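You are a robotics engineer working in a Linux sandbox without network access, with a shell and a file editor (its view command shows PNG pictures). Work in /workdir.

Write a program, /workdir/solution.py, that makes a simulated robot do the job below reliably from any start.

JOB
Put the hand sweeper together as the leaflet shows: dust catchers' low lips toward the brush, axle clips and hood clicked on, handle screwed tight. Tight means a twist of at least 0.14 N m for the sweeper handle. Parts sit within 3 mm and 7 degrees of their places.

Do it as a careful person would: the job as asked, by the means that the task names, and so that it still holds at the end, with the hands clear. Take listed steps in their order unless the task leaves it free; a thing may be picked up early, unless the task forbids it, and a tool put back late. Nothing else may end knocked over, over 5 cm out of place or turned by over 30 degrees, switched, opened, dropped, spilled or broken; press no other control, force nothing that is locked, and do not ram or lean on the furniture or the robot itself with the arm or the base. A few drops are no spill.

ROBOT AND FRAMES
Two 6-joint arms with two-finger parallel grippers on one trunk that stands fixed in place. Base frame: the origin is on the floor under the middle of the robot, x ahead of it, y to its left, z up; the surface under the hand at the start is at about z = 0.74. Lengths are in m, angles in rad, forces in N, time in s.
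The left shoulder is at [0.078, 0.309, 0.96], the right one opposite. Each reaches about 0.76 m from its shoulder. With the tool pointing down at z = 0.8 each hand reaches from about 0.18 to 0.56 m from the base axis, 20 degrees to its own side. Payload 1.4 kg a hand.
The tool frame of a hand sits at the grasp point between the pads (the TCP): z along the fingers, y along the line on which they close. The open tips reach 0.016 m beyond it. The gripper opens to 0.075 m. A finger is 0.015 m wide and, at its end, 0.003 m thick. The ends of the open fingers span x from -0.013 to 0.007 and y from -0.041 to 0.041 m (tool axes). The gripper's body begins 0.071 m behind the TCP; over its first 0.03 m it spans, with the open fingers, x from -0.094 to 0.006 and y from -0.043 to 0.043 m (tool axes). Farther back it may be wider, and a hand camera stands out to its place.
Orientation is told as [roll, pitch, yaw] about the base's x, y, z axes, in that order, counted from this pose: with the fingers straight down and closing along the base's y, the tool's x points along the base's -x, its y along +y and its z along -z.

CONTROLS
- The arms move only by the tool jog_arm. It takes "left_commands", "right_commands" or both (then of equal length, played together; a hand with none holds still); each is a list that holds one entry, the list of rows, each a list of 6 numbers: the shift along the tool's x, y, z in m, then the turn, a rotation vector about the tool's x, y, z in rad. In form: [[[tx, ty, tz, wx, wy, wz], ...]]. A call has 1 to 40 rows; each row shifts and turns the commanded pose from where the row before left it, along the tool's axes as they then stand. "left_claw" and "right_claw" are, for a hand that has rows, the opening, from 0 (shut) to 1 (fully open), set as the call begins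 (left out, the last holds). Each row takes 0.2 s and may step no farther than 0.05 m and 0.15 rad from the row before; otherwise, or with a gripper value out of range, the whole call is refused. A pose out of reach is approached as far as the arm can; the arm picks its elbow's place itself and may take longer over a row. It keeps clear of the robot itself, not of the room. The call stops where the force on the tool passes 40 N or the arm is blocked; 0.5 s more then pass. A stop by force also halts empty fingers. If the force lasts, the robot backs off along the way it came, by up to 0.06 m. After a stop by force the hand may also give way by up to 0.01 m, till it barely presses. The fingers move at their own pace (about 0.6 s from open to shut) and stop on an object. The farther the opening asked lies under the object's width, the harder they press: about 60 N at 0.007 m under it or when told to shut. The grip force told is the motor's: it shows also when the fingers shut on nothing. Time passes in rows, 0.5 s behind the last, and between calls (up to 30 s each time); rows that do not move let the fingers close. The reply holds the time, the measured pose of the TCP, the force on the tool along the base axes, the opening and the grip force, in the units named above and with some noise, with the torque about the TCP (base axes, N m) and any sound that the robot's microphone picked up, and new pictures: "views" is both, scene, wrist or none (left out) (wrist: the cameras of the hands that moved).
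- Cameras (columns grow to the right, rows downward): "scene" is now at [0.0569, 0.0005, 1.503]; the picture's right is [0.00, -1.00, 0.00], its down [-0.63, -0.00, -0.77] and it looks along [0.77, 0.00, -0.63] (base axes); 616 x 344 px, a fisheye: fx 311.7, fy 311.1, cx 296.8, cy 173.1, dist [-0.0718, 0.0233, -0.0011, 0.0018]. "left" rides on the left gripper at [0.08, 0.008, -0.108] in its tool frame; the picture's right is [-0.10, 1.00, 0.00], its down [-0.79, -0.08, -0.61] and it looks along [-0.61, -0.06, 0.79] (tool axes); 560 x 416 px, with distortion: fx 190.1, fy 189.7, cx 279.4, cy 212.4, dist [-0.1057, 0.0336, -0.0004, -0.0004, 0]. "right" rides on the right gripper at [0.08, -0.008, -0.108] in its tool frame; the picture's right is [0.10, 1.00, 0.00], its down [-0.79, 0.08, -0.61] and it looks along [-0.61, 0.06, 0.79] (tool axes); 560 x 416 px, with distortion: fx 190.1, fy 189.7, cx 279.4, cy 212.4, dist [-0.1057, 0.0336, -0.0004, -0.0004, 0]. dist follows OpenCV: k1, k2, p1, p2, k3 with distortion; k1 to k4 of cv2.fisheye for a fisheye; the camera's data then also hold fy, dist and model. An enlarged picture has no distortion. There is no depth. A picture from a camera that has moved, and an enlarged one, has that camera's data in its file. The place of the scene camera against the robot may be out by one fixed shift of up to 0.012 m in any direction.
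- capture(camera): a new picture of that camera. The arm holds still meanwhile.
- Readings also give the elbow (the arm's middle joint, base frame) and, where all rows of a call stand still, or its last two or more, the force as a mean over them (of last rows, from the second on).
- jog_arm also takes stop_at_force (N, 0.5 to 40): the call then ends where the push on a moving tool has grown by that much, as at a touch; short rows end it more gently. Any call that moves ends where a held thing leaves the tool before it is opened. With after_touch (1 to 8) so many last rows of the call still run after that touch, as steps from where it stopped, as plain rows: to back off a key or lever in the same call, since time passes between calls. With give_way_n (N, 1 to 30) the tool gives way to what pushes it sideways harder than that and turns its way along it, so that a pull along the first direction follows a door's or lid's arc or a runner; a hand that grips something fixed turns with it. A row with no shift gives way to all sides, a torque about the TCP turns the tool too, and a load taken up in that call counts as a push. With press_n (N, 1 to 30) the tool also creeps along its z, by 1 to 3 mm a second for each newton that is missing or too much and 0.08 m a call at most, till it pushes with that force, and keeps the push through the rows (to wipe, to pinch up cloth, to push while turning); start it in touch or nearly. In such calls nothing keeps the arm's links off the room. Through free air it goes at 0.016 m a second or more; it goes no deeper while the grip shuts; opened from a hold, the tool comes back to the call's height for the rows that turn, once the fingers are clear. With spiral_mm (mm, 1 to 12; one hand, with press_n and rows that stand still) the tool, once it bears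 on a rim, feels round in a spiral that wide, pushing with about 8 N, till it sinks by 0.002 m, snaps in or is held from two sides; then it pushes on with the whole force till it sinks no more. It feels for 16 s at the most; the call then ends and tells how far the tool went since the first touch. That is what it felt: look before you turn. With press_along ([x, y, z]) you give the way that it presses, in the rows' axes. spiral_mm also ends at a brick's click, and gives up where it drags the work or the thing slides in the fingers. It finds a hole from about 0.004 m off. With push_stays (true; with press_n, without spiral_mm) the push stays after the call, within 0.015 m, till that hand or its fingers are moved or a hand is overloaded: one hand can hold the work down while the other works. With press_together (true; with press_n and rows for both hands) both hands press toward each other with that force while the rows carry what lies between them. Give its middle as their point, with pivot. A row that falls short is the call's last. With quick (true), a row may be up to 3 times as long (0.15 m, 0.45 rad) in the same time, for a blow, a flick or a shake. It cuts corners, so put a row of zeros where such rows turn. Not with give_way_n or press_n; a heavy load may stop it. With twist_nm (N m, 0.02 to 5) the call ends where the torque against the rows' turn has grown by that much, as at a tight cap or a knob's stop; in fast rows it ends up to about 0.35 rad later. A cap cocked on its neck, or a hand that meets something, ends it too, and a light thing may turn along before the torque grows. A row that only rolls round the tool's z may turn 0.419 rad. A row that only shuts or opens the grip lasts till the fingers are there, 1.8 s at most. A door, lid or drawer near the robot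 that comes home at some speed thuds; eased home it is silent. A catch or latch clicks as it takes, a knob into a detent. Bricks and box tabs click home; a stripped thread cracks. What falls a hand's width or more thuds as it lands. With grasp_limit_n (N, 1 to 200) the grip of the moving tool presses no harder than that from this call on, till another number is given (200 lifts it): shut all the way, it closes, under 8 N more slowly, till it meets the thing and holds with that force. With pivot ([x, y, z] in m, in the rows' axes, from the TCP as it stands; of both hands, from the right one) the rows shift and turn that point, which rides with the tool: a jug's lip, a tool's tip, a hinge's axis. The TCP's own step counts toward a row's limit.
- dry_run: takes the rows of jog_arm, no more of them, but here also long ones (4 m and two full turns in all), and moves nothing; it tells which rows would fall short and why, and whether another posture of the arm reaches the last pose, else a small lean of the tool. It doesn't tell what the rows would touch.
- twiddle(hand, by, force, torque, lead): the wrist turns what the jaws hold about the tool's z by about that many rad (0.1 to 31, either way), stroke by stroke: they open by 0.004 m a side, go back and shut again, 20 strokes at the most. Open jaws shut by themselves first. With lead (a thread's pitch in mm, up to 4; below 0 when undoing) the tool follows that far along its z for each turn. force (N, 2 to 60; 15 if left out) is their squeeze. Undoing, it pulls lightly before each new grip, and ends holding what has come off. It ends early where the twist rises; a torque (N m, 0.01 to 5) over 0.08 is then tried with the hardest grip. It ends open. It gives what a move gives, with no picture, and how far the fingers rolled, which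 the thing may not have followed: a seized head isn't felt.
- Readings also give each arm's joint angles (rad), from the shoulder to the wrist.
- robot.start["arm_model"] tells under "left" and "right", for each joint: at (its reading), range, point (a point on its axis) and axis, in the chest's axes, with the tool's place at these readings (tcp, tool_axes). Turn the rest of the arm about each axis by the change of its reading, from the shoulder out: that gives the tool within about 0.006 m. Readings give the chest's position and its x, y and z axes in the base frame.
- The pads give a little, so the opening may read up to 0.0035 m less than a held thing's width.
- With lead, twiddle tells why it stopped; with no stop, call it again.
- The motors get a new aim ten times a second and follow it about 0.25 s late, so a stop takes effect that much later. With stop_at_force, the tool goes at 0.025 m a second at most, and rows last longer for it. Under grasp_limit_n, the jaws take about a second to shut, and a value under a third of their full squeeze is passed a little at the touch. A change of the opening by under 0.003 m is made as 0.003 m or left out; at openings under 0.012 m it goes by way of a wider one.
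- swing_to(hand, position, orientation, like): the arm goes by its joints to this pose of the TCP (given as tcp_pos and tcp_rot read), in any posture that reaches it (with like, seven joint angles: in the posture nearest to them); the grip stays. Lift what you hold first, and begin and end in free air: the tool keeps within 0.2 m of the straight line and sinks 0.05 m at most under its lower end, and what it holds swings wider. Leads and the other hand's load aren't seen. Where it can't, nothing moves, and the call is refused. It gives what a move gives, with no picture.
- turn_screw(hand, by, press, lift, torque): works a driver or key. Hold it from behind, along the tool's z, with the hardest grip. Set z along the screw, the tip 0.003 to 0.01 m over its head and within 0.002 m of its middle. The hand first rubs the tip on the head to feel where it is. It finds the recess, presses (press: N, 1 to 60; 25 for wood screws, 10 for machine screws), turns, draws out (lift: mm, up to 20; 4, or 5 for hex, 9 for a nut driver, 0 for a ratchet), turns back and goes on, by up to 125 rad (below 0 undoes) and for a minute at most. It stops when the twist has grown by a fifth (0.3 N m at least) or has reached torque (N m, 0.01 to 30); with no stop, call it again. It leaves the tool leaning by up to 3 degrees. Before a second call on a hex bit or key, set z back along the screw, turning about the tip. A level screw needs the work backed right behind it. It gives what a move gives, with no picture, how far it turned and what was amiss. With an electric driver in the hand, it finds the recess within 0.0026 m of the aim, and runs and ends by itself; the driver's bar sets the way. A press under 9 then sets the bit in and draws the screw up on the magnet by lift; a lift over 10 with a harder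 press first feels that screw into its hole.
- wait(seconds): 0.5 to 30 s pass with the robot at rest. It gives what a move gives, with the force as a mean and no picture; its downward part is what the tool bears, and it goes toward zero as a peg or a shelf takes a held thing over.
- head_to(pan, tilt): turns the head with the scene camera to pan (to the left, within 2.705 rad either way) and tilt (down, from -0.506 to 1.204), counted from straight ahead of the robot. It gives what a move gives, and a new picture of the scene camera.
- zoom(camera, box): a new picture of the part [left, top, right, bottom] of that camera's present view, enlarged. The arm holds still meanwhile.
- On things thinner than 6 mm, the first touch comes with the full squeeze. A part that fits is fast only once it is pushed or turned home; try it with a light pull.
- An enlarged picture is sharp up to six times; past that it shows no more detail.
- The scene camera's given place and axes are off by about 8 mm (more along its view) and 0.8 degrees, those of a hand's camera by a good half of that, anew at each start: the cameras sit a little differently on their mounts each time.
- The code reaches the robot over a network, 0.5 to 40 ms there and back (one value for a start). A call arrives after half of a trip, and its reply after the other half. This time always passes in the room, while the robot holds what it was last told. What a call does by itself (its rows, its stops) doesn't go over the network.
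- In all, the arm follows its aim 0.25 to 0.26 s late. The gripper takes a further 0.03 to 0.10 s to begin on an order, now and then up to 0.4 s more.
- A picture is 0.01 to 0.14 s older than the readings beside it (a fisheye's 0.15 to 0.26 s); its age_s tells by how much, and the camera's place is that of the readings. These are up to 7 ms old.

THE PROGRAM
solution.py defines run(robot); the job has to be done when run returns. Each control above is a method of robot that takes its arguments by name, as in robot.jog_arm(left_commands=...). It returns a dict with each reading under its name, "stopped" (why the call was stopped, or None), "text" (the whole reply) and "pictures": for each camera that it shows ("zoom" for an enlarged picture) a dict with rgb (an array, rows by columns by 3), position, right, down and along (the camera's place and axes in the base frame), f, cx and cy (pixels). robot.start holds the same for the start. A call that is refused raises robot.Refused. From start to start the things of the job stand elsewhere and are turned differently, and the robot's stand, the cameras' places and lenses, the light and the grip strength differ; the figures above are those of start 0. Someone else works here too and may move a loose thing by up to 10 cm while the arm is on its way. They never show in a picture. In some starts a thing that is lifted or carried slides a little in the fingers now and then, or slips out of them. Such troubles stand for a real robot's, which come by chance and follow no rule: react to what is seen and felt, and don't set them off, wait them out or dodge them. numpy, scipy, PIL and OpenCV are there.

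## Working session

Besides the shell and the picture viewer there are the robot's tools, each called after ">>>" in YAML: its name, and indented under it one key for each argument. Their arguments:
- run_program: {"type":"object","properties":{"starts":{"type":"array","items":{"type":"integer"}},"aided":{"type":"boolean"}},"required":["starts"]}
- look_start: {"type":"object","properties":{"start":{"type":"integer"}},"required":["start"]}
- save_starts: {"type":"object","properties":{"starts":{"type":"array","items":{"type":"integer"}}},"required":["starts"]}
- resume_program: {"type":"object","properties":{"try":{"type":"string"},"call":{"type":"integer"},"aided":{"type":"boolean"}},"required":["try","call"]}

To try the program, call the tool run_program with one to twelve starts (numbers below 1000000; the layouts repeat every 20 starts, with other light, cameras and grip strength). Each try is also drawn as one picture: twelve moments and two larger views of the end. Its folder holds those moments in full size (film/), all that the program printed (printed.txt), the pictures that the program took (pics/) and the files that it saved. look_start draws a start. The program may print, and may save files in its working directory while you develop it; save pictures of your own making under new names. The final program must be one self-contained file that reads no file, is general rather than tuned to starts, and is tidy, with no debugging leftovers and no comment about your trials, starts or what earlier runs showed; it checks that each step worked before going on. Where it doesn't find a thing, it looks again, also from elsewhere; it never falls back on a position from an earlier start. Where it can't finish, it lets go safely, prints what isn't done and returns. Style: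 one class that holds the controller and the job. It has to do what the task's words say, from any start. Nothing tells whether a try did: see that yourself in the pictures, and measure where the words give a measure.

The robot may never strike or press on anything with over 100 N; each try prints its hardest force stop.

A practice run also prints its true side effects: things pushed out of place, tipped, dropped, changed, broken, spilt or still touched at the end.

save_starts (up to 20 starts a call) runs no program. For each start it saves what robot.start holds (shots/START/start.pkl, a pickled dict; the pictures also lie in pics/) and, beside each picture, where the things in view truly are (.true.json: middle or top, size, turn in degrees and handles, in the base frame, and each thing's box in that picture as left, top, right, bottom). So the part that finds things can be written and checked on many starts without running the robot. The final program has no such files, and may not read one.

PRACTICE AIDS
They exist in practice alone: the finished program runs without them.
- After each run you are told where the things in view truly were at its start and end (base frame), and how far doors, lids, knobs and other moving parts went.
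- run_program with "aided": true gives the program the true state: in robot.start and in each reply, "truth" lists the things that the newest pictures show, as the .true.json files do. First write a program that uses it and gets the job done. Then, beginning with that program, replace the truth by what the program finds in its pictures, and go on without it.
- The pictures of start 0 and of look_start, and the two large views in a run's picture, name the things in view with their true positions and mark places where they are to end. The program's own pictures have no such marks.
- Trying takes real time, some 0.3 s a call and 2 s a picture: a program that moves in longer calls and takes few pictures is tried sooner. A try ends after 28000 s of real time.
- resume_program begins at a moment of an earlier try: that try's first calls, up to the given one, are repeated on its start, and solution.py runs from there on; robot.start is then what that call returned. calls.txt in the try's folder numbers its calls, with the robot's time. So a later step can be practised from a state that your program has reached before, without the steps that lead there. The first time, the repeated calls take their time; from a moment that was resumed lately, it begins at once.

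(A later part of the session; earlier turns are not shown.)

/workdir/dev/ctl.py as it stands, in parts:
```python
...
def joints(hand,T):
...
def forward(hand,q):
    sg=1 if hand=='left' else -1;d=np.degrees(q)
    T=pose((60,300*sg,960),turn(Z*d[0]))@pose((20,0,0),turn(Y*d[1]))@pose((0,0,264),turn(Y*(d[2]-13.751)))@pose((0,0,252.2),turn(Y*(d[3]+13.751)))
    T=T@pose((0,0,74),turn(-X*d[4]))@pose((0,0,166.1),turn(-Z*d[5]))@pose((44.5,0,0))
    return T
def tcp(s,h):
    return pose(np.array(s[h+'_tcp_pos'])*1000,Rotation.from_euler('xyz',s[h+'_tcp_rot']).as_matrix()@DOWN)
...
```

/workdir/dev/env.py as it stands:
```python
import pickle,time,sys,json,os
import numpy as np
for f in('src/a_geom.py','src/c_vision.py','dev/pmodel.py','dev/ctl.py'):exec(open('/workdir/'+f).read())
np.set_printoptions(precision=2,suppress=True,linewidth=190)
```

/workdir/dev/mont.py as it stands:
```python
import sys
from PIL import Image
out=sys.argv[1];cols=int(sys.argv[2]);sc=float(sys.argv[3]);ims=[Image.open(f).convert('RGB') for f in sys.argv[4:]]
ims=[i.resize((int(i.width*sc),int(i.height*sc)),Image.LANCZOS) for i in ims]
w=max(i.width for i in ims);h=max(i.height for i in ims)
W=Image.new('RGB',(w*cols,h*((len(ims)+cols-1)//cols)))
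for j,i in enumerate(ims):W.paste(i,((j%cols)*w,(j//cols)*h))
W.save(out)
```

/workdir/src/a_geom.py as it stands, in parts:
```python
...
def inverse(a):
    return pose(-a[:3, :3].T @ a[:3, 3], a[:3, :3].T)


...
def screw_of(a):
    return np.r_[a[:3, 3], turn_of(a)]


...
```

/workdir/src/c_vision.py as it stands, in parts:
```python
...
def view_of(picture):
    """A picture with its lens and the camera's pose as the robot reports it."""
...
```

```bash
cd /workdir && cat > /tmp/t.py <<'EOF'
exec(open('dev/env.py').read())
np.set_printoptions(precision=1)
L=pickle.load(open('runs/006_start0/e3.pkl','rb'))
for i,(tag,cam,pic,s,aim) in enumerate(L):
    if pic is None:
        T=tcp(s,'left');q=joints('left',T)[0];qa=joints('left',aim['left'])[0]
        j=np.array(s['left_joint angles'])[[0,1,3,4,5,6]]*[-1,1,1,1,1,1]-[0,0,0,0,np.pi/2,0]
        if tag!='step':print(tag,(j-qa)*1000,'tcp-j',(q-j)*1000,s['left_ft_force'],s['time_s'])
    elif tag.endswith('cam'):
        print('    cam in tool',np.round(screw_of(inverse(T)@view_of(pic).told),2).tolist(),np.round(screw_of(inverse(forward('left',j))@view_of(pic).told),2).tolist())
EOF
python3 /tmp/t.py | head -64;  python3 dev/mont.py pics/a.png 4 0.85 pics/o/{079,082,085,088,080,083,086,089,092,096,100,104}.png; python3 dev/mont.py pics/b.png 3 0.9 pics/o/{000,093,097,101,105}.png
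```

```text
    cam in tool [80.34, 7.99, -107.09, -28.5, -31.25, 91.78] [79.25, 7.98, -107.01, -28.56, -31.32, 91.71]
    cam in tool [80.17, 7.79, -106.99, -28.49, -31.36, 91.76] [79.55, 7.81, -106.84, -28.54, -31.22, 91.75]
    cam in tool [80.12, 8.25, -107.05, -28.47, -31.34, 91.78] [79.88, 7.77, -106.67, -28.43, -31.23, 91.81]
    cam in tool [80.22, 8.04, -107.27, -28.53, -31.37, 91.79] [79.46, 8.16, -106.93, -28.48, -31.23, 91.66]
    cam in tool [80.1, 7.89, -107.36, -28.44, -31.26, 91.82] [79.31, 7.91, -107.44, -28.56, -31.33, 91.75]
    cam in tool [80.14, 7.95, -106.94, -28.48, -31.24, 91.75] [79.62, 8.02, -107.02, -28.48, -31.18, 91.74]
    cam in tool [80.52, 7.47, -107.18, -28.6, -31.26, 91.76] [79.81, 7.7, -106.95, -28.46, -31.26, 91.76]
    cam in tool [79.96, 7.88, -107.07, -28.48, -31.28, 91.72] [79.65, 7.5, -106.77, -28.5, -31.27, 91.79]
    cam in tool [79.89, 8.09, -107.2, -28.54, -31.26, 91.72] [79.33, 8.15, -107.17, -28.44, -31.33, 91.71]
    cam in tool [80.08, 8.28, -107.46, -28.43, -31.29, 91.74] [79.67, 8.02, -106.84, -28.48, -31.31, 91.75]
dither [ 1.3 -7.   5.2 -2.8 -0.1 -2.1] tcp-j [ 0.1  2.6 -4.2  1.8  0.4  1.6] [1.5, -0.2, 0.1] 25.9
    cam in tool [79.99, 8.27, -107.14, -28.44, -31.35, 91.82] [79.46, 7.91, -106.99, -28.47, -31.3, 91.74]
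dither [ 1.5  3.5 -0.8 -0.1 -0.  -1.7] tcp-j [ 1.2  0.4 -0.2 -1.4 -0.5 -0.9] [1.1, -0.4, -0.2] 28.6
    cam in tool [79.97, 7.76, -107.07, -28.46, -31.18, 91.82] [79.62, 8.12, -106.79, -28.48, -31.25, 91.78]
dither [-1.1  3.8  3.1  0.1  1.   1.1] tcp-j [-0.8  2.  -3.5  1.5 -0.4 -0.9] [1.5, -0.1, -0.4] 31.4
    cam in tool [79.9, 8.17, -107.09, -28.47, -31.29, 91.7] [79.55, 7.85, -107.06, -28.42, -31.33, 91.78]
dither [ 0.7 -4.2  8.4 -3.   1.8  1.1] tcp-j [ 0.4  1.9 -4.3  1.3 -0.7 -0.3] [2.1, -1.2, 1.1] 34.1
    cam in tool [79.82, 8.12, -107.07, -28.49, -31.27, 91.77] [79.11, 7.99, -107.11, -28.49, -31.34, 91.74]
dither [ 1.4 -7.1  3.3  4.5 -1.6 -2.1] tcp-j [-0.2  2.4 -4.4  2.3 -0.9  0.5] [-0.7, -1.2, 0.5] 36.8
    cam in tool [80.07, 7.92, -106.87, -28.52, -31.34, 91.77] [79.57, 7.55, -106.91, -28.46, -31.34, 91.74]
dither [ 0.   3.5  7.5 -1.5  0.5 -0.2] tcp-j [ 1.   3.4 -5.4  3.1 -0.1 -1.9] [0.7, 0.5, -0.1] 39.6
    cam in tool [80.21, 7.82, -107.09, -28.57, -31.31, 91.71] [79.48, 8.14, -106.94, -28.53, -31.26, 91.79]
dither [1.  2.3 1.8 0.2 1.2 0.2] tcp-j [-0.5  2.2 -2.5  1.   0.5  1.1] [-1.5, 0.5, -0.5] 42.3
dither [ 0.5  3.7  5.6  0.1  2.5 -0.6] tcp-j [-0.3  2.  -2.7 -0.4 -1.6  0.3] [1.1, 0.7, -0.2] 45.0
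dither [-1.4 -7.2  7.2  1.9  2.5 -1. ] tcp-j [-0.1  1.6 -3.  -1.  -0.2 -0.2] [-1.3, 0.9, -0.3] 47.8
dither [ 1.7  4.9  4.2 -0.3 -1.1 -1.8] tcp-j [ 1.1  2.5 -2.2 -0.1  0.3  0. ] [3.2, -0.1, 0.1] 50.5
dither [ 0.6 -8.4  4.   2.7 -0.8 -1.2] tcp-j [ 0.8  2.1 -2.6  1.7 -0.1 -1.2] [0.0, 0.2, 0.0] 53.2
dither [  0.2 -10.3   9.8  -4.9  -0.2  -2. ] tcp-j [ 0.9  2.1 -4.5  1.5  0.7 -0.8] [-0.2, -0.3, 0.1] 55.9
ramp [-4.5 -0.4  9.  -0.7 -1.3 -1.7] tcp-j [ 1.7  2.2 -3.7  2.  -0.5  0.3] [2.3, -1.2, -0.5] 56.6
ramp [-4.5 -0.4  7.  -2.7 -3.3 -2.7] tcp-j [ 1.7  1.3 -4.   1.8  1.2 -1.6] [-3.2, 0.9, 0.2] 57.4
ramp [-2.5 -2.4  5.  -2.7 -3.3 -4.7] tcp-j [-0.4 -0.1 -0.7 -1.9 -0.5  0.4] [-1.1, -0.4, 0.4] 58.2
ramp [-4.5 -6.4  3.  -4.7 -3.3 -6.7] tcp-j [ 0.1  2.2 -1.4 -1.  -0.6 -0. ] [1.8, -0.6, 0.2] 58.9
ramp [-3.5 -6.4  3.  -4.7 -5.3 -4.7] tcp-j [ 0.3  2.  -4.6  2.1  0.1  0.1] [2.5, -1.4, 0.1] 59.6
ramp [-3.5 -8.4  2.  -1.7 -4.3 -6.7] tcp-j [-0.3  2.2 -2.5  1.  -0.5 -2. ] [-1.5, 0.6, 0.4] 60.3
ramp [ -2.5 -10.4   2.   -5.7  -8.3  -5.7] tcp-j [-0.   2.2 -4.5  2.5  0.1 -1.3] [1.3, -0.3, 1.5] 61.0
ramp [ -4.5 -12.4   2.   -7.7  -4.3  -8.7] tcp-j [ 0.3  2.8 -5.5  2.6 -1.2 -0.5] [1.1, -0.8, 0.5] 61.8
ramp [ -2.5 -14.4   0.   -2.7  -8.3  -7.7] tcp-j [-0.6  2.5 -4.6  2.6  0.8  0.7] [-0.2, -0.6, 0.8] 62.5
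ramp [ -2.5 -16.4   5.   -5.7  -8.3  -9.7] tcp-j [-0.8  1.8 -0.1 -1.6 -0.4 -0.8] [-1.4, -0.2, 1.1] 63.2
ramp [ -4.5 -16.4   5.   -7.7  -5.3  -4.7] tcp-j [ 0.4 -0.1 -2.4 -1.5 -0.2 -2. ] [-0.2, 1.0, 0.8] 63.9
ramp [ -3.5 -15.4   3.   -6.7  -7.3  -8.7] tcp-j [ 0.3  2.3 -4.2  1.5 -0.4  1.5] [-3.2, 1.1, 0.6] 64.8
rampback [ -1.5 -11.4   5.   -0.7  -5.3  -6.7] tcp-j [ 1.7  1.5 -3.1 -1.1 -1.9  0.3] [-1.1, -0.2, 0.3] 65.6
rampback [-1.5 -9.4  7.   1.3 -3.3 -4.7] tcp-j [ 1.8  1.3 -3.2 -1.1  0.3  0.2] [-0.4, -0.6, 0.8] 66.3
rampback [ 0.5 -7.4  9.   3.3 -1.3 -2.7] tcp-j [ 1.   1.8 -5.3  0.6  0.4  1. ] [-3.3, 1.2, 0.3] 67.0
rampback [ 2.5 -5.4  9.  -0.7  0.7 -0.7] tcp-j [ 1.   1.4 -3.   0.9 -0.7  0.8] [-2.6, 0.1, -0.6] 67.8
rampback [ 3.5 -3.4  9.  -3.7  0.7  0.3] tcp-j [-1.1  1.7 -2.7  1.8  0.9 -0.4] [-0.8, -0.5, 0.2] 68.5
rampback [ 3.5 -3.4 11.   0.3  4.7  3.3] tcp-j [-0.   2.4 -1.2 -0.3 -1.  -0.5] [-0.7, 0.3, -1.4] 69.3
rampback [ 5.5 -1.4 13.   0.3  4.7  4.3] tcp-j [-0.3  3.1 -2.9  1.7  1.4  0.7] [-2.7, 0.9, -1.4] 70.0
rampback [ 5.5  0.6 12.   2.3  3.7  2.3] tcp-j [ 0.4  1.8 -0.3 -1.5  0.  -1.2] [-0.8, 1.1, 0.2] 70.7
rampback [ 5.5  2.6 10.  -2.7  5.7  4.3] tcp-j [-0.   2.3 -3.5  1.5  0.   0.7] [2.4, -0.5, -0.6] 71.4
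rampback [ 6.5  4.6 12.  -0.7  3.7  1.3] tcp-j [-0.7  2.4 -4.   1.4 -0.1 -1.6] [0.4, 0.3, -0.2] 72.1
rampback [ 4.5  6.6 11.   1.3  5.7  3.3] tcp-j [ 0.7  1.6 -3.   1.1  0.  -1.2] [1.2, -0.2, -0.1] 72.8
rampback [ 4.5  8.6 13.   3.3  7.7  0.3] tcp-j [ 0.4  2.2 -4.1  2.5 -0.  -0.8] [-1.3, 0.5, -1.1] 73.6
wait [ 3.5  7.6 13.   3.3  7.7  0.3] tcp-j [ 0.1  3.2 -5.8  2.3  0.5 -1.6] [0.8, 0.4, -0.8] 79.8
```

View /workdir/pics/a.png

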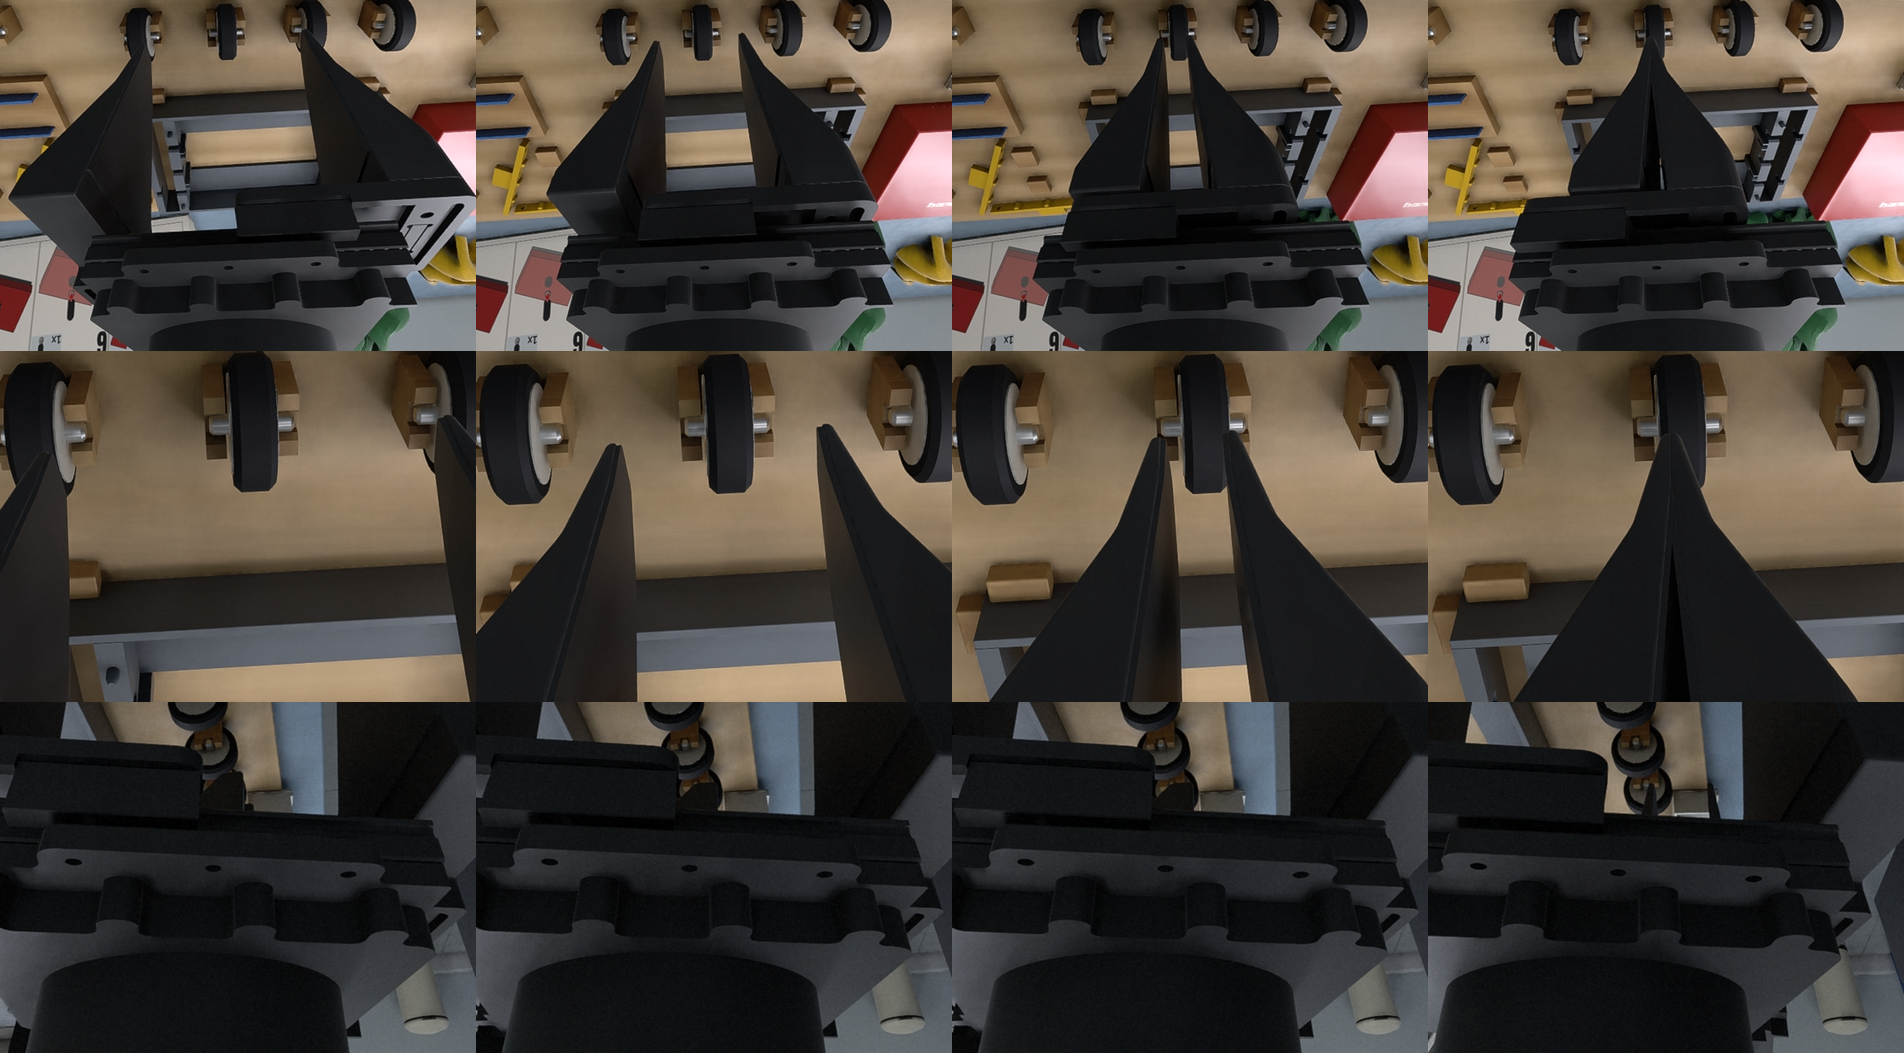

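View /workdir/pics/b.png

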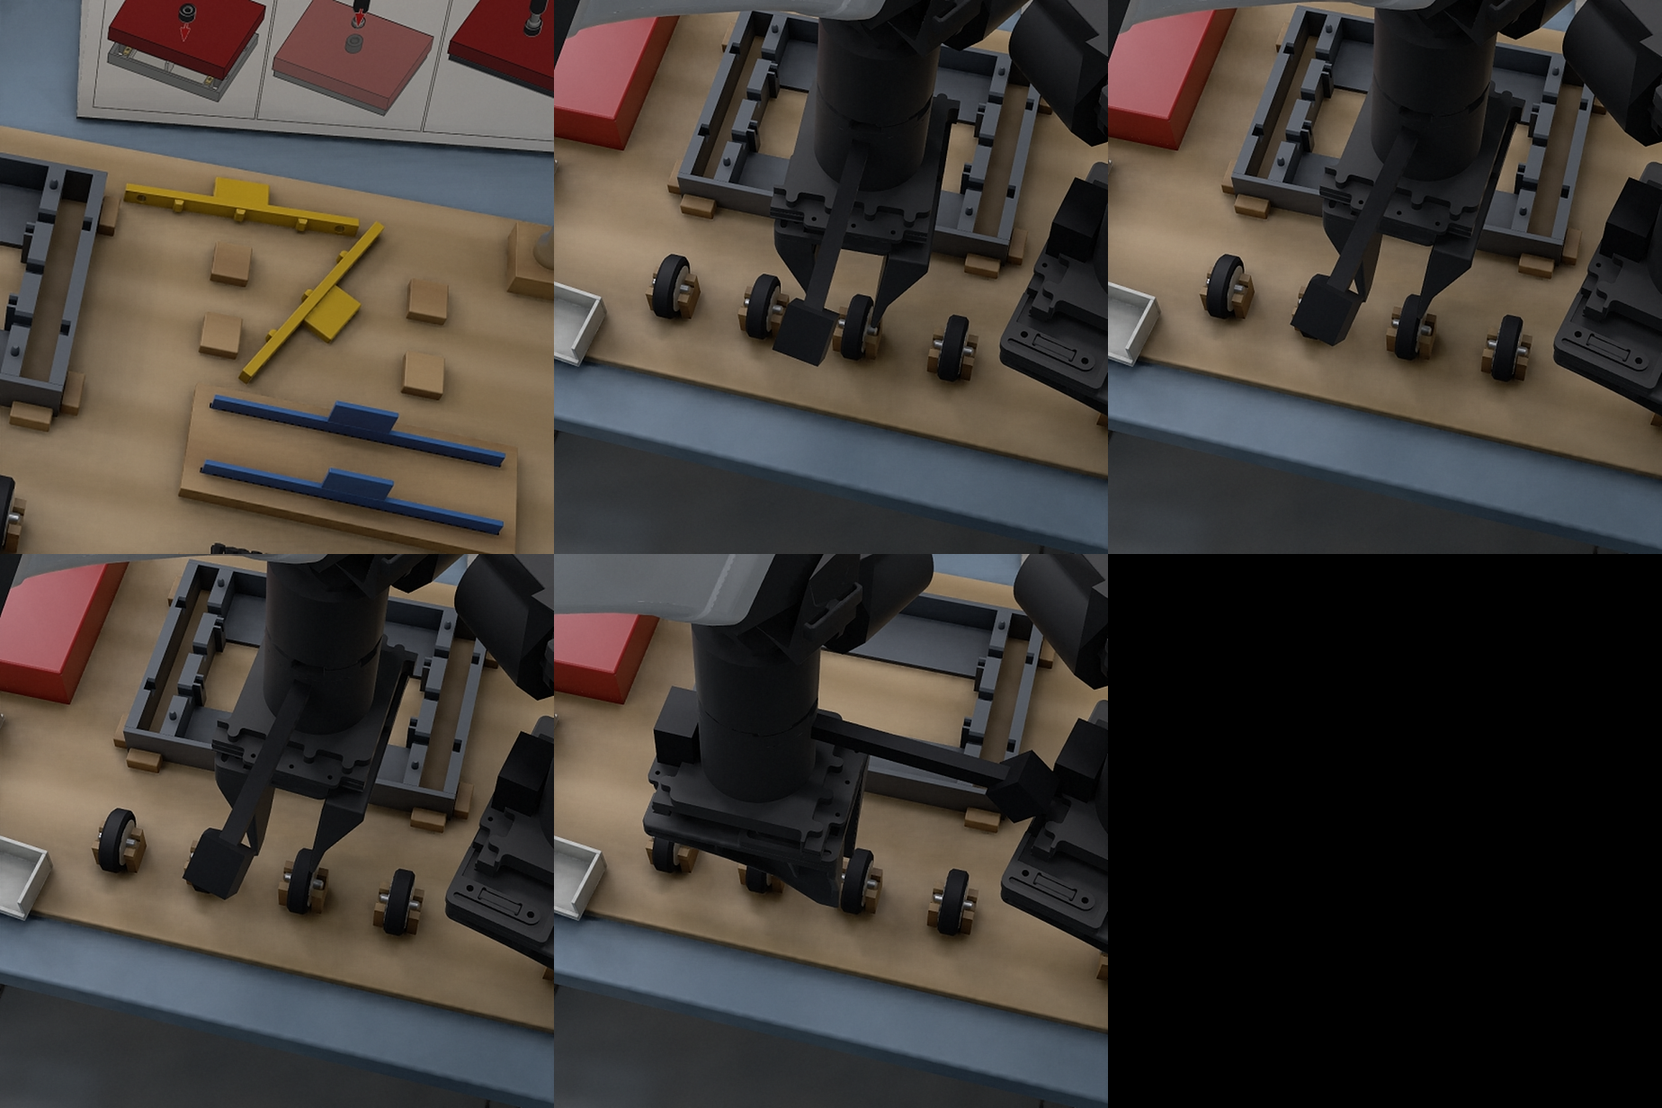

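```bash
cd /workdir; ls; ls src dev runs; wc -l src/* dev/*.py; cat src/a_geom.py
```

```text
dev
pics
runs
shots
solution.py
src
start0
dev:
P.json
P2.json
base.py
bundle.py
cams.py
ctl.py
e1.py
e2.py
e3.py
env.py
mont.py
pmodel.py
rect.py
views.pkl
views2.pkl
views3.pkl

runs:
002_start1
003_start1
004_start1
005_start1
006_start0

src:
a_geom.py
c_vision.py
  162 src/a_geom.py
  200 src/c_vision.py
   61 dev/base.py
   48 dev/bundle.py
   29 dev/cams.py
   48 dev/ctl.py
   25 dev/e1.py
   36 dev/e2.py
   35 dev/e3.py
    4 dev/env.py
    8 dev/mont.py
   69 dev/pmodel.py
   14 dev/rect.py
  739 total
import math
from types import SimpleNamespace

import cv2
import numpy as np
from scipy.spatial.transform import Rotation

X, Y, Z = np.eye(3)


# ---------------------------------------------------------------- rigid motions

def turn(vector):
    """Rotation matrix of a rotation vector given in degrees."""
    return Rotation.from_rotvec(np.array(vector, float), degrees=True).as_matrix()


def turn_of(matrix):
    """Rotation vector, in degrees, of a rotation matrix or a pose."""
    return Rotation.from_matrix(matrix[:3, :3]).as_rotvec(degrees=True)


def pose(place=(0, 0, 0), axes=np.eye(3)):
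    result = np.eye(4)
    result[:3, :3], result[:3, 3] = axes, place
    return result


def inverse(a):
    return pose(-a[:3, :3].T @ a[:3, 3], a[:3, :3].T)


def carry(a, points):
    return np.asarray(points, float) @ a[:3, :3].T + a[:3, 3]


def shifted(a, shift):
    return pose(a[:3, 3] + shift, a[:3, :3])


def turned(a, vector, about=None):
    """Pose a, turned by a rotation vector about a point (its own origin if none)."""
    about = a[:3, 3] if about is None else np.asarray(about, float)
    return pose(about, turn(vector)) @ pose(-about) @ a


def screw(six):
    return pose(six[:3], turn(six[3:]))


def screw_of(a):
    return np.r_[a[:3, 3], turn_of(a)]


def gap(a, b):
    """Shift and turn, along the common axes, that take pose a to pose b."""
    return np.r_[b[:3, 3] - a[:3, 3], turn_of(b[:3, :3] @ a[:3, :3].T)]


def unit(v):
    v = np.asarray(v, float)
    return v / (np.linalg.norm(v, axis=-1, keepdims=True) + 1e-12)


def norm(v):
    return float(np.linalg.norm(v))


# ---------------------------------------------------------------- shapes

WOOD, GREY, YELLOW, BLUE, WHITE, RED, BLACK, STEEL, TABLE, OLIVE, UNKNOWN = range(11)
PAINTS = np.array([[170, 140, 100], [98, 103, 112], [180, 145, 20], [55, 92, 145],
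                   [180, 180, 176], [170, 50, 50], [36, 36, 38], [135, 135, 135],
                   [105, 125, 145], [110, 90, 40], [90, 90, 90]], float)


def loft(lower, upper, paint, round_=False, drawn=True):
    """A convex solid between two rings of points. Only drawn solids give edges to fit."""
    lower, upper = np.array(lower, float), np.array(upper, float)
    count = len(lower)
    corners = np.r_[lower, upper]
    low2, up2 = np.roll(lower, -1, 0), np.roll(upper, -1, 0)
    normals = unit(np.r_[np.cross(up2 - lower, upper - low2),
                         [np.cross(lower, low2).sum(0), np.cross(upper, up2).sum(0)]])
    anchors = np.r_[(lower + low2 + upper + up2) / 4, [lower.mean(0), upper.mean(0)]]
    normals *= np.sign(((anchors - corners.mean(0)) * normals).sum(1))[:, None]
    sides = normals[:count]
    caps = [np.tile(normals[count + i], (count, 1)) for i in (0, 1)]
    edges = np.concatenate([np.stack([lower, low2, sides, caps[0]], 1),
                            np.stack([upper, up2, sides, caps[1]], 1),
                            np.stack([lower, upper, sides, np.roll(sides, 1, 0)], 1)])
    smooth = np.r_[np.zeros(2 * count, bool), np.full(count, round_)]
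    keep = slice(None) if drawn else slice(0)
    return SimpleNamespace(planes=np.c_[normals, (normals * anchors).sum(1)], corners=corners,
                           edges=edges[keep], smooth=smooth[keep], paint=paint)


def box(xs, ys, zs, paint, drawn=True):
    ring = [(xs[0], ys[0]), (xs[1], ys[0]), (xs[1], ys[1]), (xs[0], ys[1])]
    return loft(*[[(x, y, z) for x, y in ring] for z in zs], paint, drawn=drawn)


def prism(outline, ys, paint):
    """An outline of (x, z) points, drawn out along y."""
    return loft(*[[(x, y, z) for x, z in outline] for y in ys], paint)


def rod(axis, through, ends, radii, paint, sides=24, drawn=True):
    """A cylinder or cone along axis 0, 1 or 2."""
    angles = (np.arange(sides) + 0.5) * 2 * np.pi / sides
    rings = [np.roll(np.c_[np.full(sides, end), r * np.cos(angles), r * np.sin(angles)], axis, 1)
             + through for end, r in zip(ends, np.broadcast_to(radii, 2))]
    return loft(*rings, paint, round_=True, drawn=drawn)


def around(middle, half):
    return middle - half, middle + half


def shape(solids):
    """Solids packed into arrays for ray casting."""
    most = max(len(s.planes) for s in solids)
    return SimpleNamespace(
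        planes=np.array([np.r_[s.planes, np.tile(s.planes[-1], (most - len(s.planes), 1))]
                         for s in solids], np.float32),
        low=np.array([s.corners.min(0) for s in solids], np.float32),
        high=np.array([s.corners.max(0) for s in solids], np.float32),
        corners=np.concatenate([s.corners for s in solids]),
        edges=np.concatenate([s.edges for s in solids]),
        smooth=np.concatenate([s.smooth for s in solids]),
        paints=np.array([s.paint for s in solids]))


def cast(bodies, origin, rays):
    """Depth, surface normal, paint and body number where rays first meet (shape, pose) bodies."""
    depth, normal = np.full(len(rays), 1e5), np.tile(Z, (len(rays), 1))
    paint, owner = np.full(len(rays), UNKNOWN), np.full(len(rays), -1)
    for number, (form, place) in enumerate(bodies):
        start = carry(inverse(place), origin).astype(np.float32)
        ways = (rays @ place[:3, :3] + 1e-9).astype(np.float32)
        a, b = (form.low.min(0) - start) / ways, (form.high.max(0) - start) / ways
        near = np.flatnonzero(np.minimum(a, b).max(1).clip(0) <= np.maximum(a, b).min(1))
        enter, leave = np.float32(0), np.float32(1e5)
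        for k in range(3):
            a = (form.low[:, k] - start[k]) / ways[near, k, None]
            b = (form.high[:, k] - start[k]) / ways[near, k, None]
            enter, leave = np.maximum(enter, np.minimum(a, b)), np.minimum(leave, np.maximum(a, b))
        ray, solid = np.nonzero(enter <= leave)
        ray = near[ray]
        slope = np.einsum('pkc,pc->pk', form.planes[solid, :, :3], ways[ray])
        reach = (form.planes[:, :, 3] - form.planes[:, :, :3] @ start)[solid] / (slope + 1e-12)
        entries = np.where(slope < 0, reach, -1e9)
        face, first = entries.argmax(1), entries.max(1)
        hit = (first <= np.where(slope >= 0, reach, 1e9).min(1)) & (first > 0) & (first < depth[ray])
        order = np.flatnonzero(hit)
        order = order[np.argsort(-first[order])]
        ray, solid = ray[order], solid[order]
        depth[ray], paint[ray], owner[ray] = first[order], form.paints[solid], number
        normal[ray] = form.planes[solid, face[order], :3] @ place[:3, :3].T
    return depth, normal, paint, owner
```

```bash
cd /workdir; cat src/c_vision.py
```

```text
# ---------------------------------------------------------------- pictures

def view_of(picture):
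    """A picture with its lens and the camera's pose as the robot reports it."""
    axes = np.array([picture['right'], picture['down'], picture['along']], float).T
    told = pose(np.array(picture['position']) * 1000, Rotation.from_matrix(axes).as_matrix())
    rgb = np.asarray(picture['rgb'], np.float32)
    return SimpleNamespace(
        rgb=rgb, size=np.array(rgb.shape[1::-1]), told=told, pose=told,
        focal=np.array([picture['f'], picture.get('fy', picture['f'])]),
        centre=np.array([picture['cx'], picture['cy']]),
        model=picture.get('model'), dist=picture.get('dist'), hidden_by=[])


def to_pixels(view, local):
    """Pixels of points given in the camera's axes."""
    flat = local[..., :2] / np.maximum(local[..., 2:], 1e-3)
    r2, k = (flat ** 2).sum(-1, keepdims=True), view.dist
    if view.model == 'fisheye':
        r = np.sqrt(r2) + 1e-9
        t = np.arctan(r)
        flat = flat * t / r * (1 + k[0] * t ** 2 + k[1] * t ** 4 + k[2] * t ** 6 + k[3] * t ** 8)
    elif view.model:
        mixed = 2 * flat[..., :1] * flat[..., 1:] * [k[2], k[3]] + (r2 + 2 * flat ** 2) * [k[3], k[2]]
        flat = flat * (1 + k[0] * r2 + k[1] * r2 ** 2 + k[4] * r2 ** 3) + mixed
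    return flat * view.focal + view.centre


def pixels_of(view, points):
    return to_pixels(view, carry(inverse(view.pose), points))


def inside(view, pixels, margin=3):
    return ((pixels >= margin) & (pixels <= view.size - 1 - margin)).all(-1)


def colours_at(image, pixels):
    flat = pixels.reshape(-1, 2).astype(np.float32)
    count = len(flat)
    flat = np.resize(flat, (count // 1024 + 1, 1024, 2))
    found = cv2.remap(image, flat, None, cv2.INTER_LINEAR, borderMode=cv2.BORDER_REPLICATE)
    return found.reshape(-1, image.shape[2])[:count].reshape(pixels.shape[:-1] + (image.shape[2],))


def shade(paint, normal):
    return PAINTS[paint] * (0.58 + 0.42 * normal[:, 2:])


def edge_samples(view, bodies, others, spacing=5.0, most=1500):
    """Points on the visible edges of bodies, with the change of colour expected across each."""
    eye, found = view.pose[:3, 3], []
    for number, (form, place) in enumerate(bodies):
        a, b = carry(place, form.edges[:, 0]), carry(place, form.edges[:, 1])
        front = np.einsum('ekc,ec->ek', form.edges[:, 2:] @ place[:3, :3].T, eye - a) > 0
        wanted = np.where(form.smooth, front[:, 0] != front[:, 1], front.any(1))
        counts = np.linalg.norm(np.cross(unit(a - eye), unit(b - eye)), axis=1) * view.focal[0] / spacing
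        counts = (counts + np.arange(len(a)) * 0.618 % 1).astype(int) * wanted
        edge = np.repeat(np.arange(len(a)), counts)
        share = (np.arange(len(edge)) - (np.cumsum(counts) - counts)[edge] + 0.5) / counts[edge]
        found.append(np.c_[a[edge] + share[:, None] * (b - a)[edge], unit(b - a)[edge],
                           np.full(len(edge), number), edge, share])
    found = np.concatenate(found)
    local = carry(inverse(view.pose), found[:, :3])
    found = found[(local[:, 2] > 0.4 * np.linalg.norm(local, axis=1)) & inside(view, to_pixels(view, local))]
    if len(found) > 3 * most:
        found = found[np.linspace(0, len(found) - 1, 3 * most).astype(int)]
    points, along = found[:, :3], found[:, 3:6]
    distance, sight = np.linalg.norm(points - eye, axis=1), unit(points - eye)
    aside = unit(np.cross(sight, along)) / view.focal[0]
    count = len(points)
    depth, normal, paint, _ = cast(list(bodies) + list(others), eye,
                                   unit(np.concatenate([sight + k * aside for k in (-0.1, 0.1, -1.5, 1.5)])))
    depth, paint = depth.reshape(4, count), paint.reshape(4, count)
    colour = shade(paint.ravel(), normal).reshape(4, count, 3)
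    change = colour[1] - colour[0]
    contrast = np.linalg.norm(change, axis=1) / (np.linalg.norm(colour[0] + colour[1], axis=1) / 2 + 40)
    wide = ((colour[3] - colour[2]) * unit(change)).sum(1) > 0.6 * np.linalg.norm(change, axis=1)
    good = ((np.abs(depth[:2].min(0) - distance) < 0.5 + distance / view.focal[0]) & (contrast > 0.12)
            & wide & (paint != UNKNOWN).all(0))
    pixels = pixels_of(view, points[good])
    tangent = unit(pixels_of(view, points[good] + 0.01 * along[good]) - pixels)
    across = tangent[:, ::-1] * [1, -1]
    across *= np.sign((across * (pixels_of(view, points[good] + aside[good]) - pixels)).sum(1))[:, None]
    return SimpleNamespace(points=points[good], pixels=pixels, across=across, change=unit(change[good]),
                           weight=np.minimum(contrast[good] / 0.4, 1), source=found[good, 6:])


def edge_candidates(view, samples, reach, blur=0.8):
    """Offsets and strengths of the picture's edges along each sample's normal."""
    steps = np.arange(-reach - 1, reach + 1.01, 0.5)
    along = samples.across[:, ::-1] * [1, -1]
    line = samples.pixels[:, None] + steps[:, None] * samples.across[:, None]
    image = cv2.GaussianBlur(view.rgb, (0, 0), blur)
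    colours = sum(colours_at(image, line + k * along[:, None]) for k in (-1.5, 0, 1.5)) / 3
    profile = np.einsum('nsc,nc->ns', colours, samples.change)
    slope = profile[:, 2:] - profile[:, :-2]
    left, mid, right = slope[:, :-2], slope[:, 1:-1], slope[:, 2:]
    relative = mid / (np.linalg.norm(colours[:, 2:-2], axis=2) + 40) * blur
    strength = np.where((mid > left) & (mid >= right) & (relative > 0.015),
                        relative / (np.abs(relative) + 0.06), 0)
    offset = steps[2:-2] + 0.25 * np.clip((left - right) / np.minimum(left - 2 * mid + right, -1e-6), -1, 1)
    best = np.argsort(-strength, axis=1)[:, :6]
    return np.take_along_axis(offset, best, 1), np.take_along_axis(strength, best, 1)


def pixel_motion(view, points, pivot):
    """How the pixels of points move with a small shift and turn along the axes of pivot."""
    base, columns = pixels_of(view, points), []
    for k in range(6):
        nudge = pivot @ screw(np.eye(6)[k] * 0.01) @ inverse(pivot)
        columns.append((pixels_of(view, carry(nudge, points)) - base) / 0.01)
    return np.stack(columns, -1)


def moved(bodies, motion):
    return [(form, motion @ place) for form, place in bodies]


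def rough_fit(view, bodies, others, pivot, spread, guesses=3):
    """Rigid motions of bodies, within spread, that lay their edges roughly on the picture's."""
    samples = edge_samples(view, bodies, others, 6.0)
    if len(samples.points) < 15:
        return [np.eye(4)]
    some = np.linspace(0, len(samples.points) - 1, min(len(samples.points), 350)).astype(int)
    motion = pixel_motion(view, samples.points[some], pivot) * spread
    flat = motion.reshape(-1, 6)
    sizes, ways = np.linalg.eigh(flat.T @ flat / len(some))
    sizes = np.sqrt(np.maximum(sizes, 1e-6))
    wanted = (samples.across[some, :, None] * samples.change[some, None]).reshape(-1, 6).astype(np.float32)
    chance = np.random.default_rng(0)
    found, width = np.zeros((1, 6)), np.ones(6)
    for blur, count, keep in ((5, 4000, 30), (3.5, 2000, 20), (2.2, 1500, 12), (1.4, 1200, 12)):
        image = cv2.GaussianBlur(view.rgb, (0, 0), blur)
        scale = blur / 8 / (np.linalg.norm(image, axis=2, keepdims=True) + 40)
        slopes = np.dstack([cv2.Sobel(image, -1, 1, 0), cv2.Sobel(image, -1, 0, 1)]) * scale
        trials = np.r_[found, found[np.arange(count) % len(found)]
                       + (chance.normal(size=(count, 6)) * width) @ ways.T]
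        at = np.rint(samples.pixels[some] + (trials @ flat.T).reshape(len(trials), -1, 2)).astype(int)
        at = np.clip(at, 0, view.size - 1)
        slope = np.einsum('knc,nc->kn', slopes[at[..., 1], at[..., 0]], wanted)
        score = (slope / (np.abs(slope) + 0.04)) @ samples.weight[some] / samples.weight[some].sum()
        order, found = np.argsort(0.002 * (trials ** 2).sum(1) - score), []
        for trial in trials[order[:400]]:
            if len(found) < keep and all(norm((trial - other) @ ways * sizes) > blur for other in found):
                found.append(trial)
        found, width = np.array(found), np.minimum(0.7, 0.5 * blur / sizes)
    return [pivot @ screw(trial * spread) @ inverse(pivot) for trial in found[:guesses]]


def match(candidates, expected, width):
    """The likeliest edge for each sample, as its offset and a weight."""
    offset, strength = candidates
    worth = strength / (1 + ((offset - expected[:, None]) / width) ** 2) ** 2
    best = worth.argmax(1)[:, None]
    return np.take_along_axis(offset, best, 1)[:, 0], np.take_along_axis(worth, best, 1)[:, 0]


def fine_fit(views, bodies, others, pivot, spread, motion=np.eye(4), reaches=(6, 3), spacing=4.0):
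    """The rigid motion of bodies that lays their edges on those of the pictures.

    spread is how far they may be from where they are given, along and about the axes of pivot.
    The result tells the motion, the share of the edges that were found, and what doubt is left.
    """
    result = SimpleNamespace(motion=motion, share=0.0, count=0, doubt=np.array(spread, float))
    prior = np.diag(1 / np.square(spread))
    for reach in reaches:
        rows, weights, offsets, strengths = [], [], [], []
        for view in views:
            samples = edge_samples(view, moved(bodies, motion), others + view.hidden_by, spacing)
            if len(samples.points):
                rows.append(np.einsum('nck,nc->nk', pixel_motion(view, samples.points, motion @ pivot),
                                      samples.across))
                offset, strength = edge_candidates(view, samples, reach)
                offsets.append(offset)
                strengths.append(strength)
                weights.append(samples.weight)
        if sum(map(len, rows)) < 8:
            return result
        rows, weights = np.concatenate(rows), np.concatenate(weights)
        candidates = np.concatenate(offsets), np.concatenate(strengths)
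        so_far, step = screw_of(inverse(pivot) @ motion @ pivot), np.zeros(6)
        for width in np.geomspace(reach, 0.9, 9):
            offset, worth = match(candidates, rows @ step, width)
            weighted = rows.T * worth * weights / (1 + width)
            step = np.linalg.solve(weighted @ rows + prior, weighted @ offset - prior @ so_far)
        motion = motion @ pivot @ screw(step) @ inverse(pivot)
        near = (np.abs(candidates[0] - (rows @ step)[:, None]) < 1.2) & (candidates[1] > 0.3)
        result = SimpleNamespace(motion=motion, share=near.any(1) @ weights / weights.sum(), count=len(rows),
                                 doubt=np.sqrt(np.diag(np.linalg.inv(weighted @ rows + prior))))
    return result


def wide_fit(view, bodies, others, pivot, spread):
    """The best fit from several rough guesses."""
    guesses = [np.eye(4)] + rough_fit(view, bodies, others + view.hidden_by, pivot, spread)
    best = max((fine_fit([view], bodies, others, pivot, spread, guess, (6,), 7.0) for guess in guesses),
               key=lambda fit: fit.share)
    return fine_fit([view], bodies, others, pivot, spread, best.motion, (5, 3))
```

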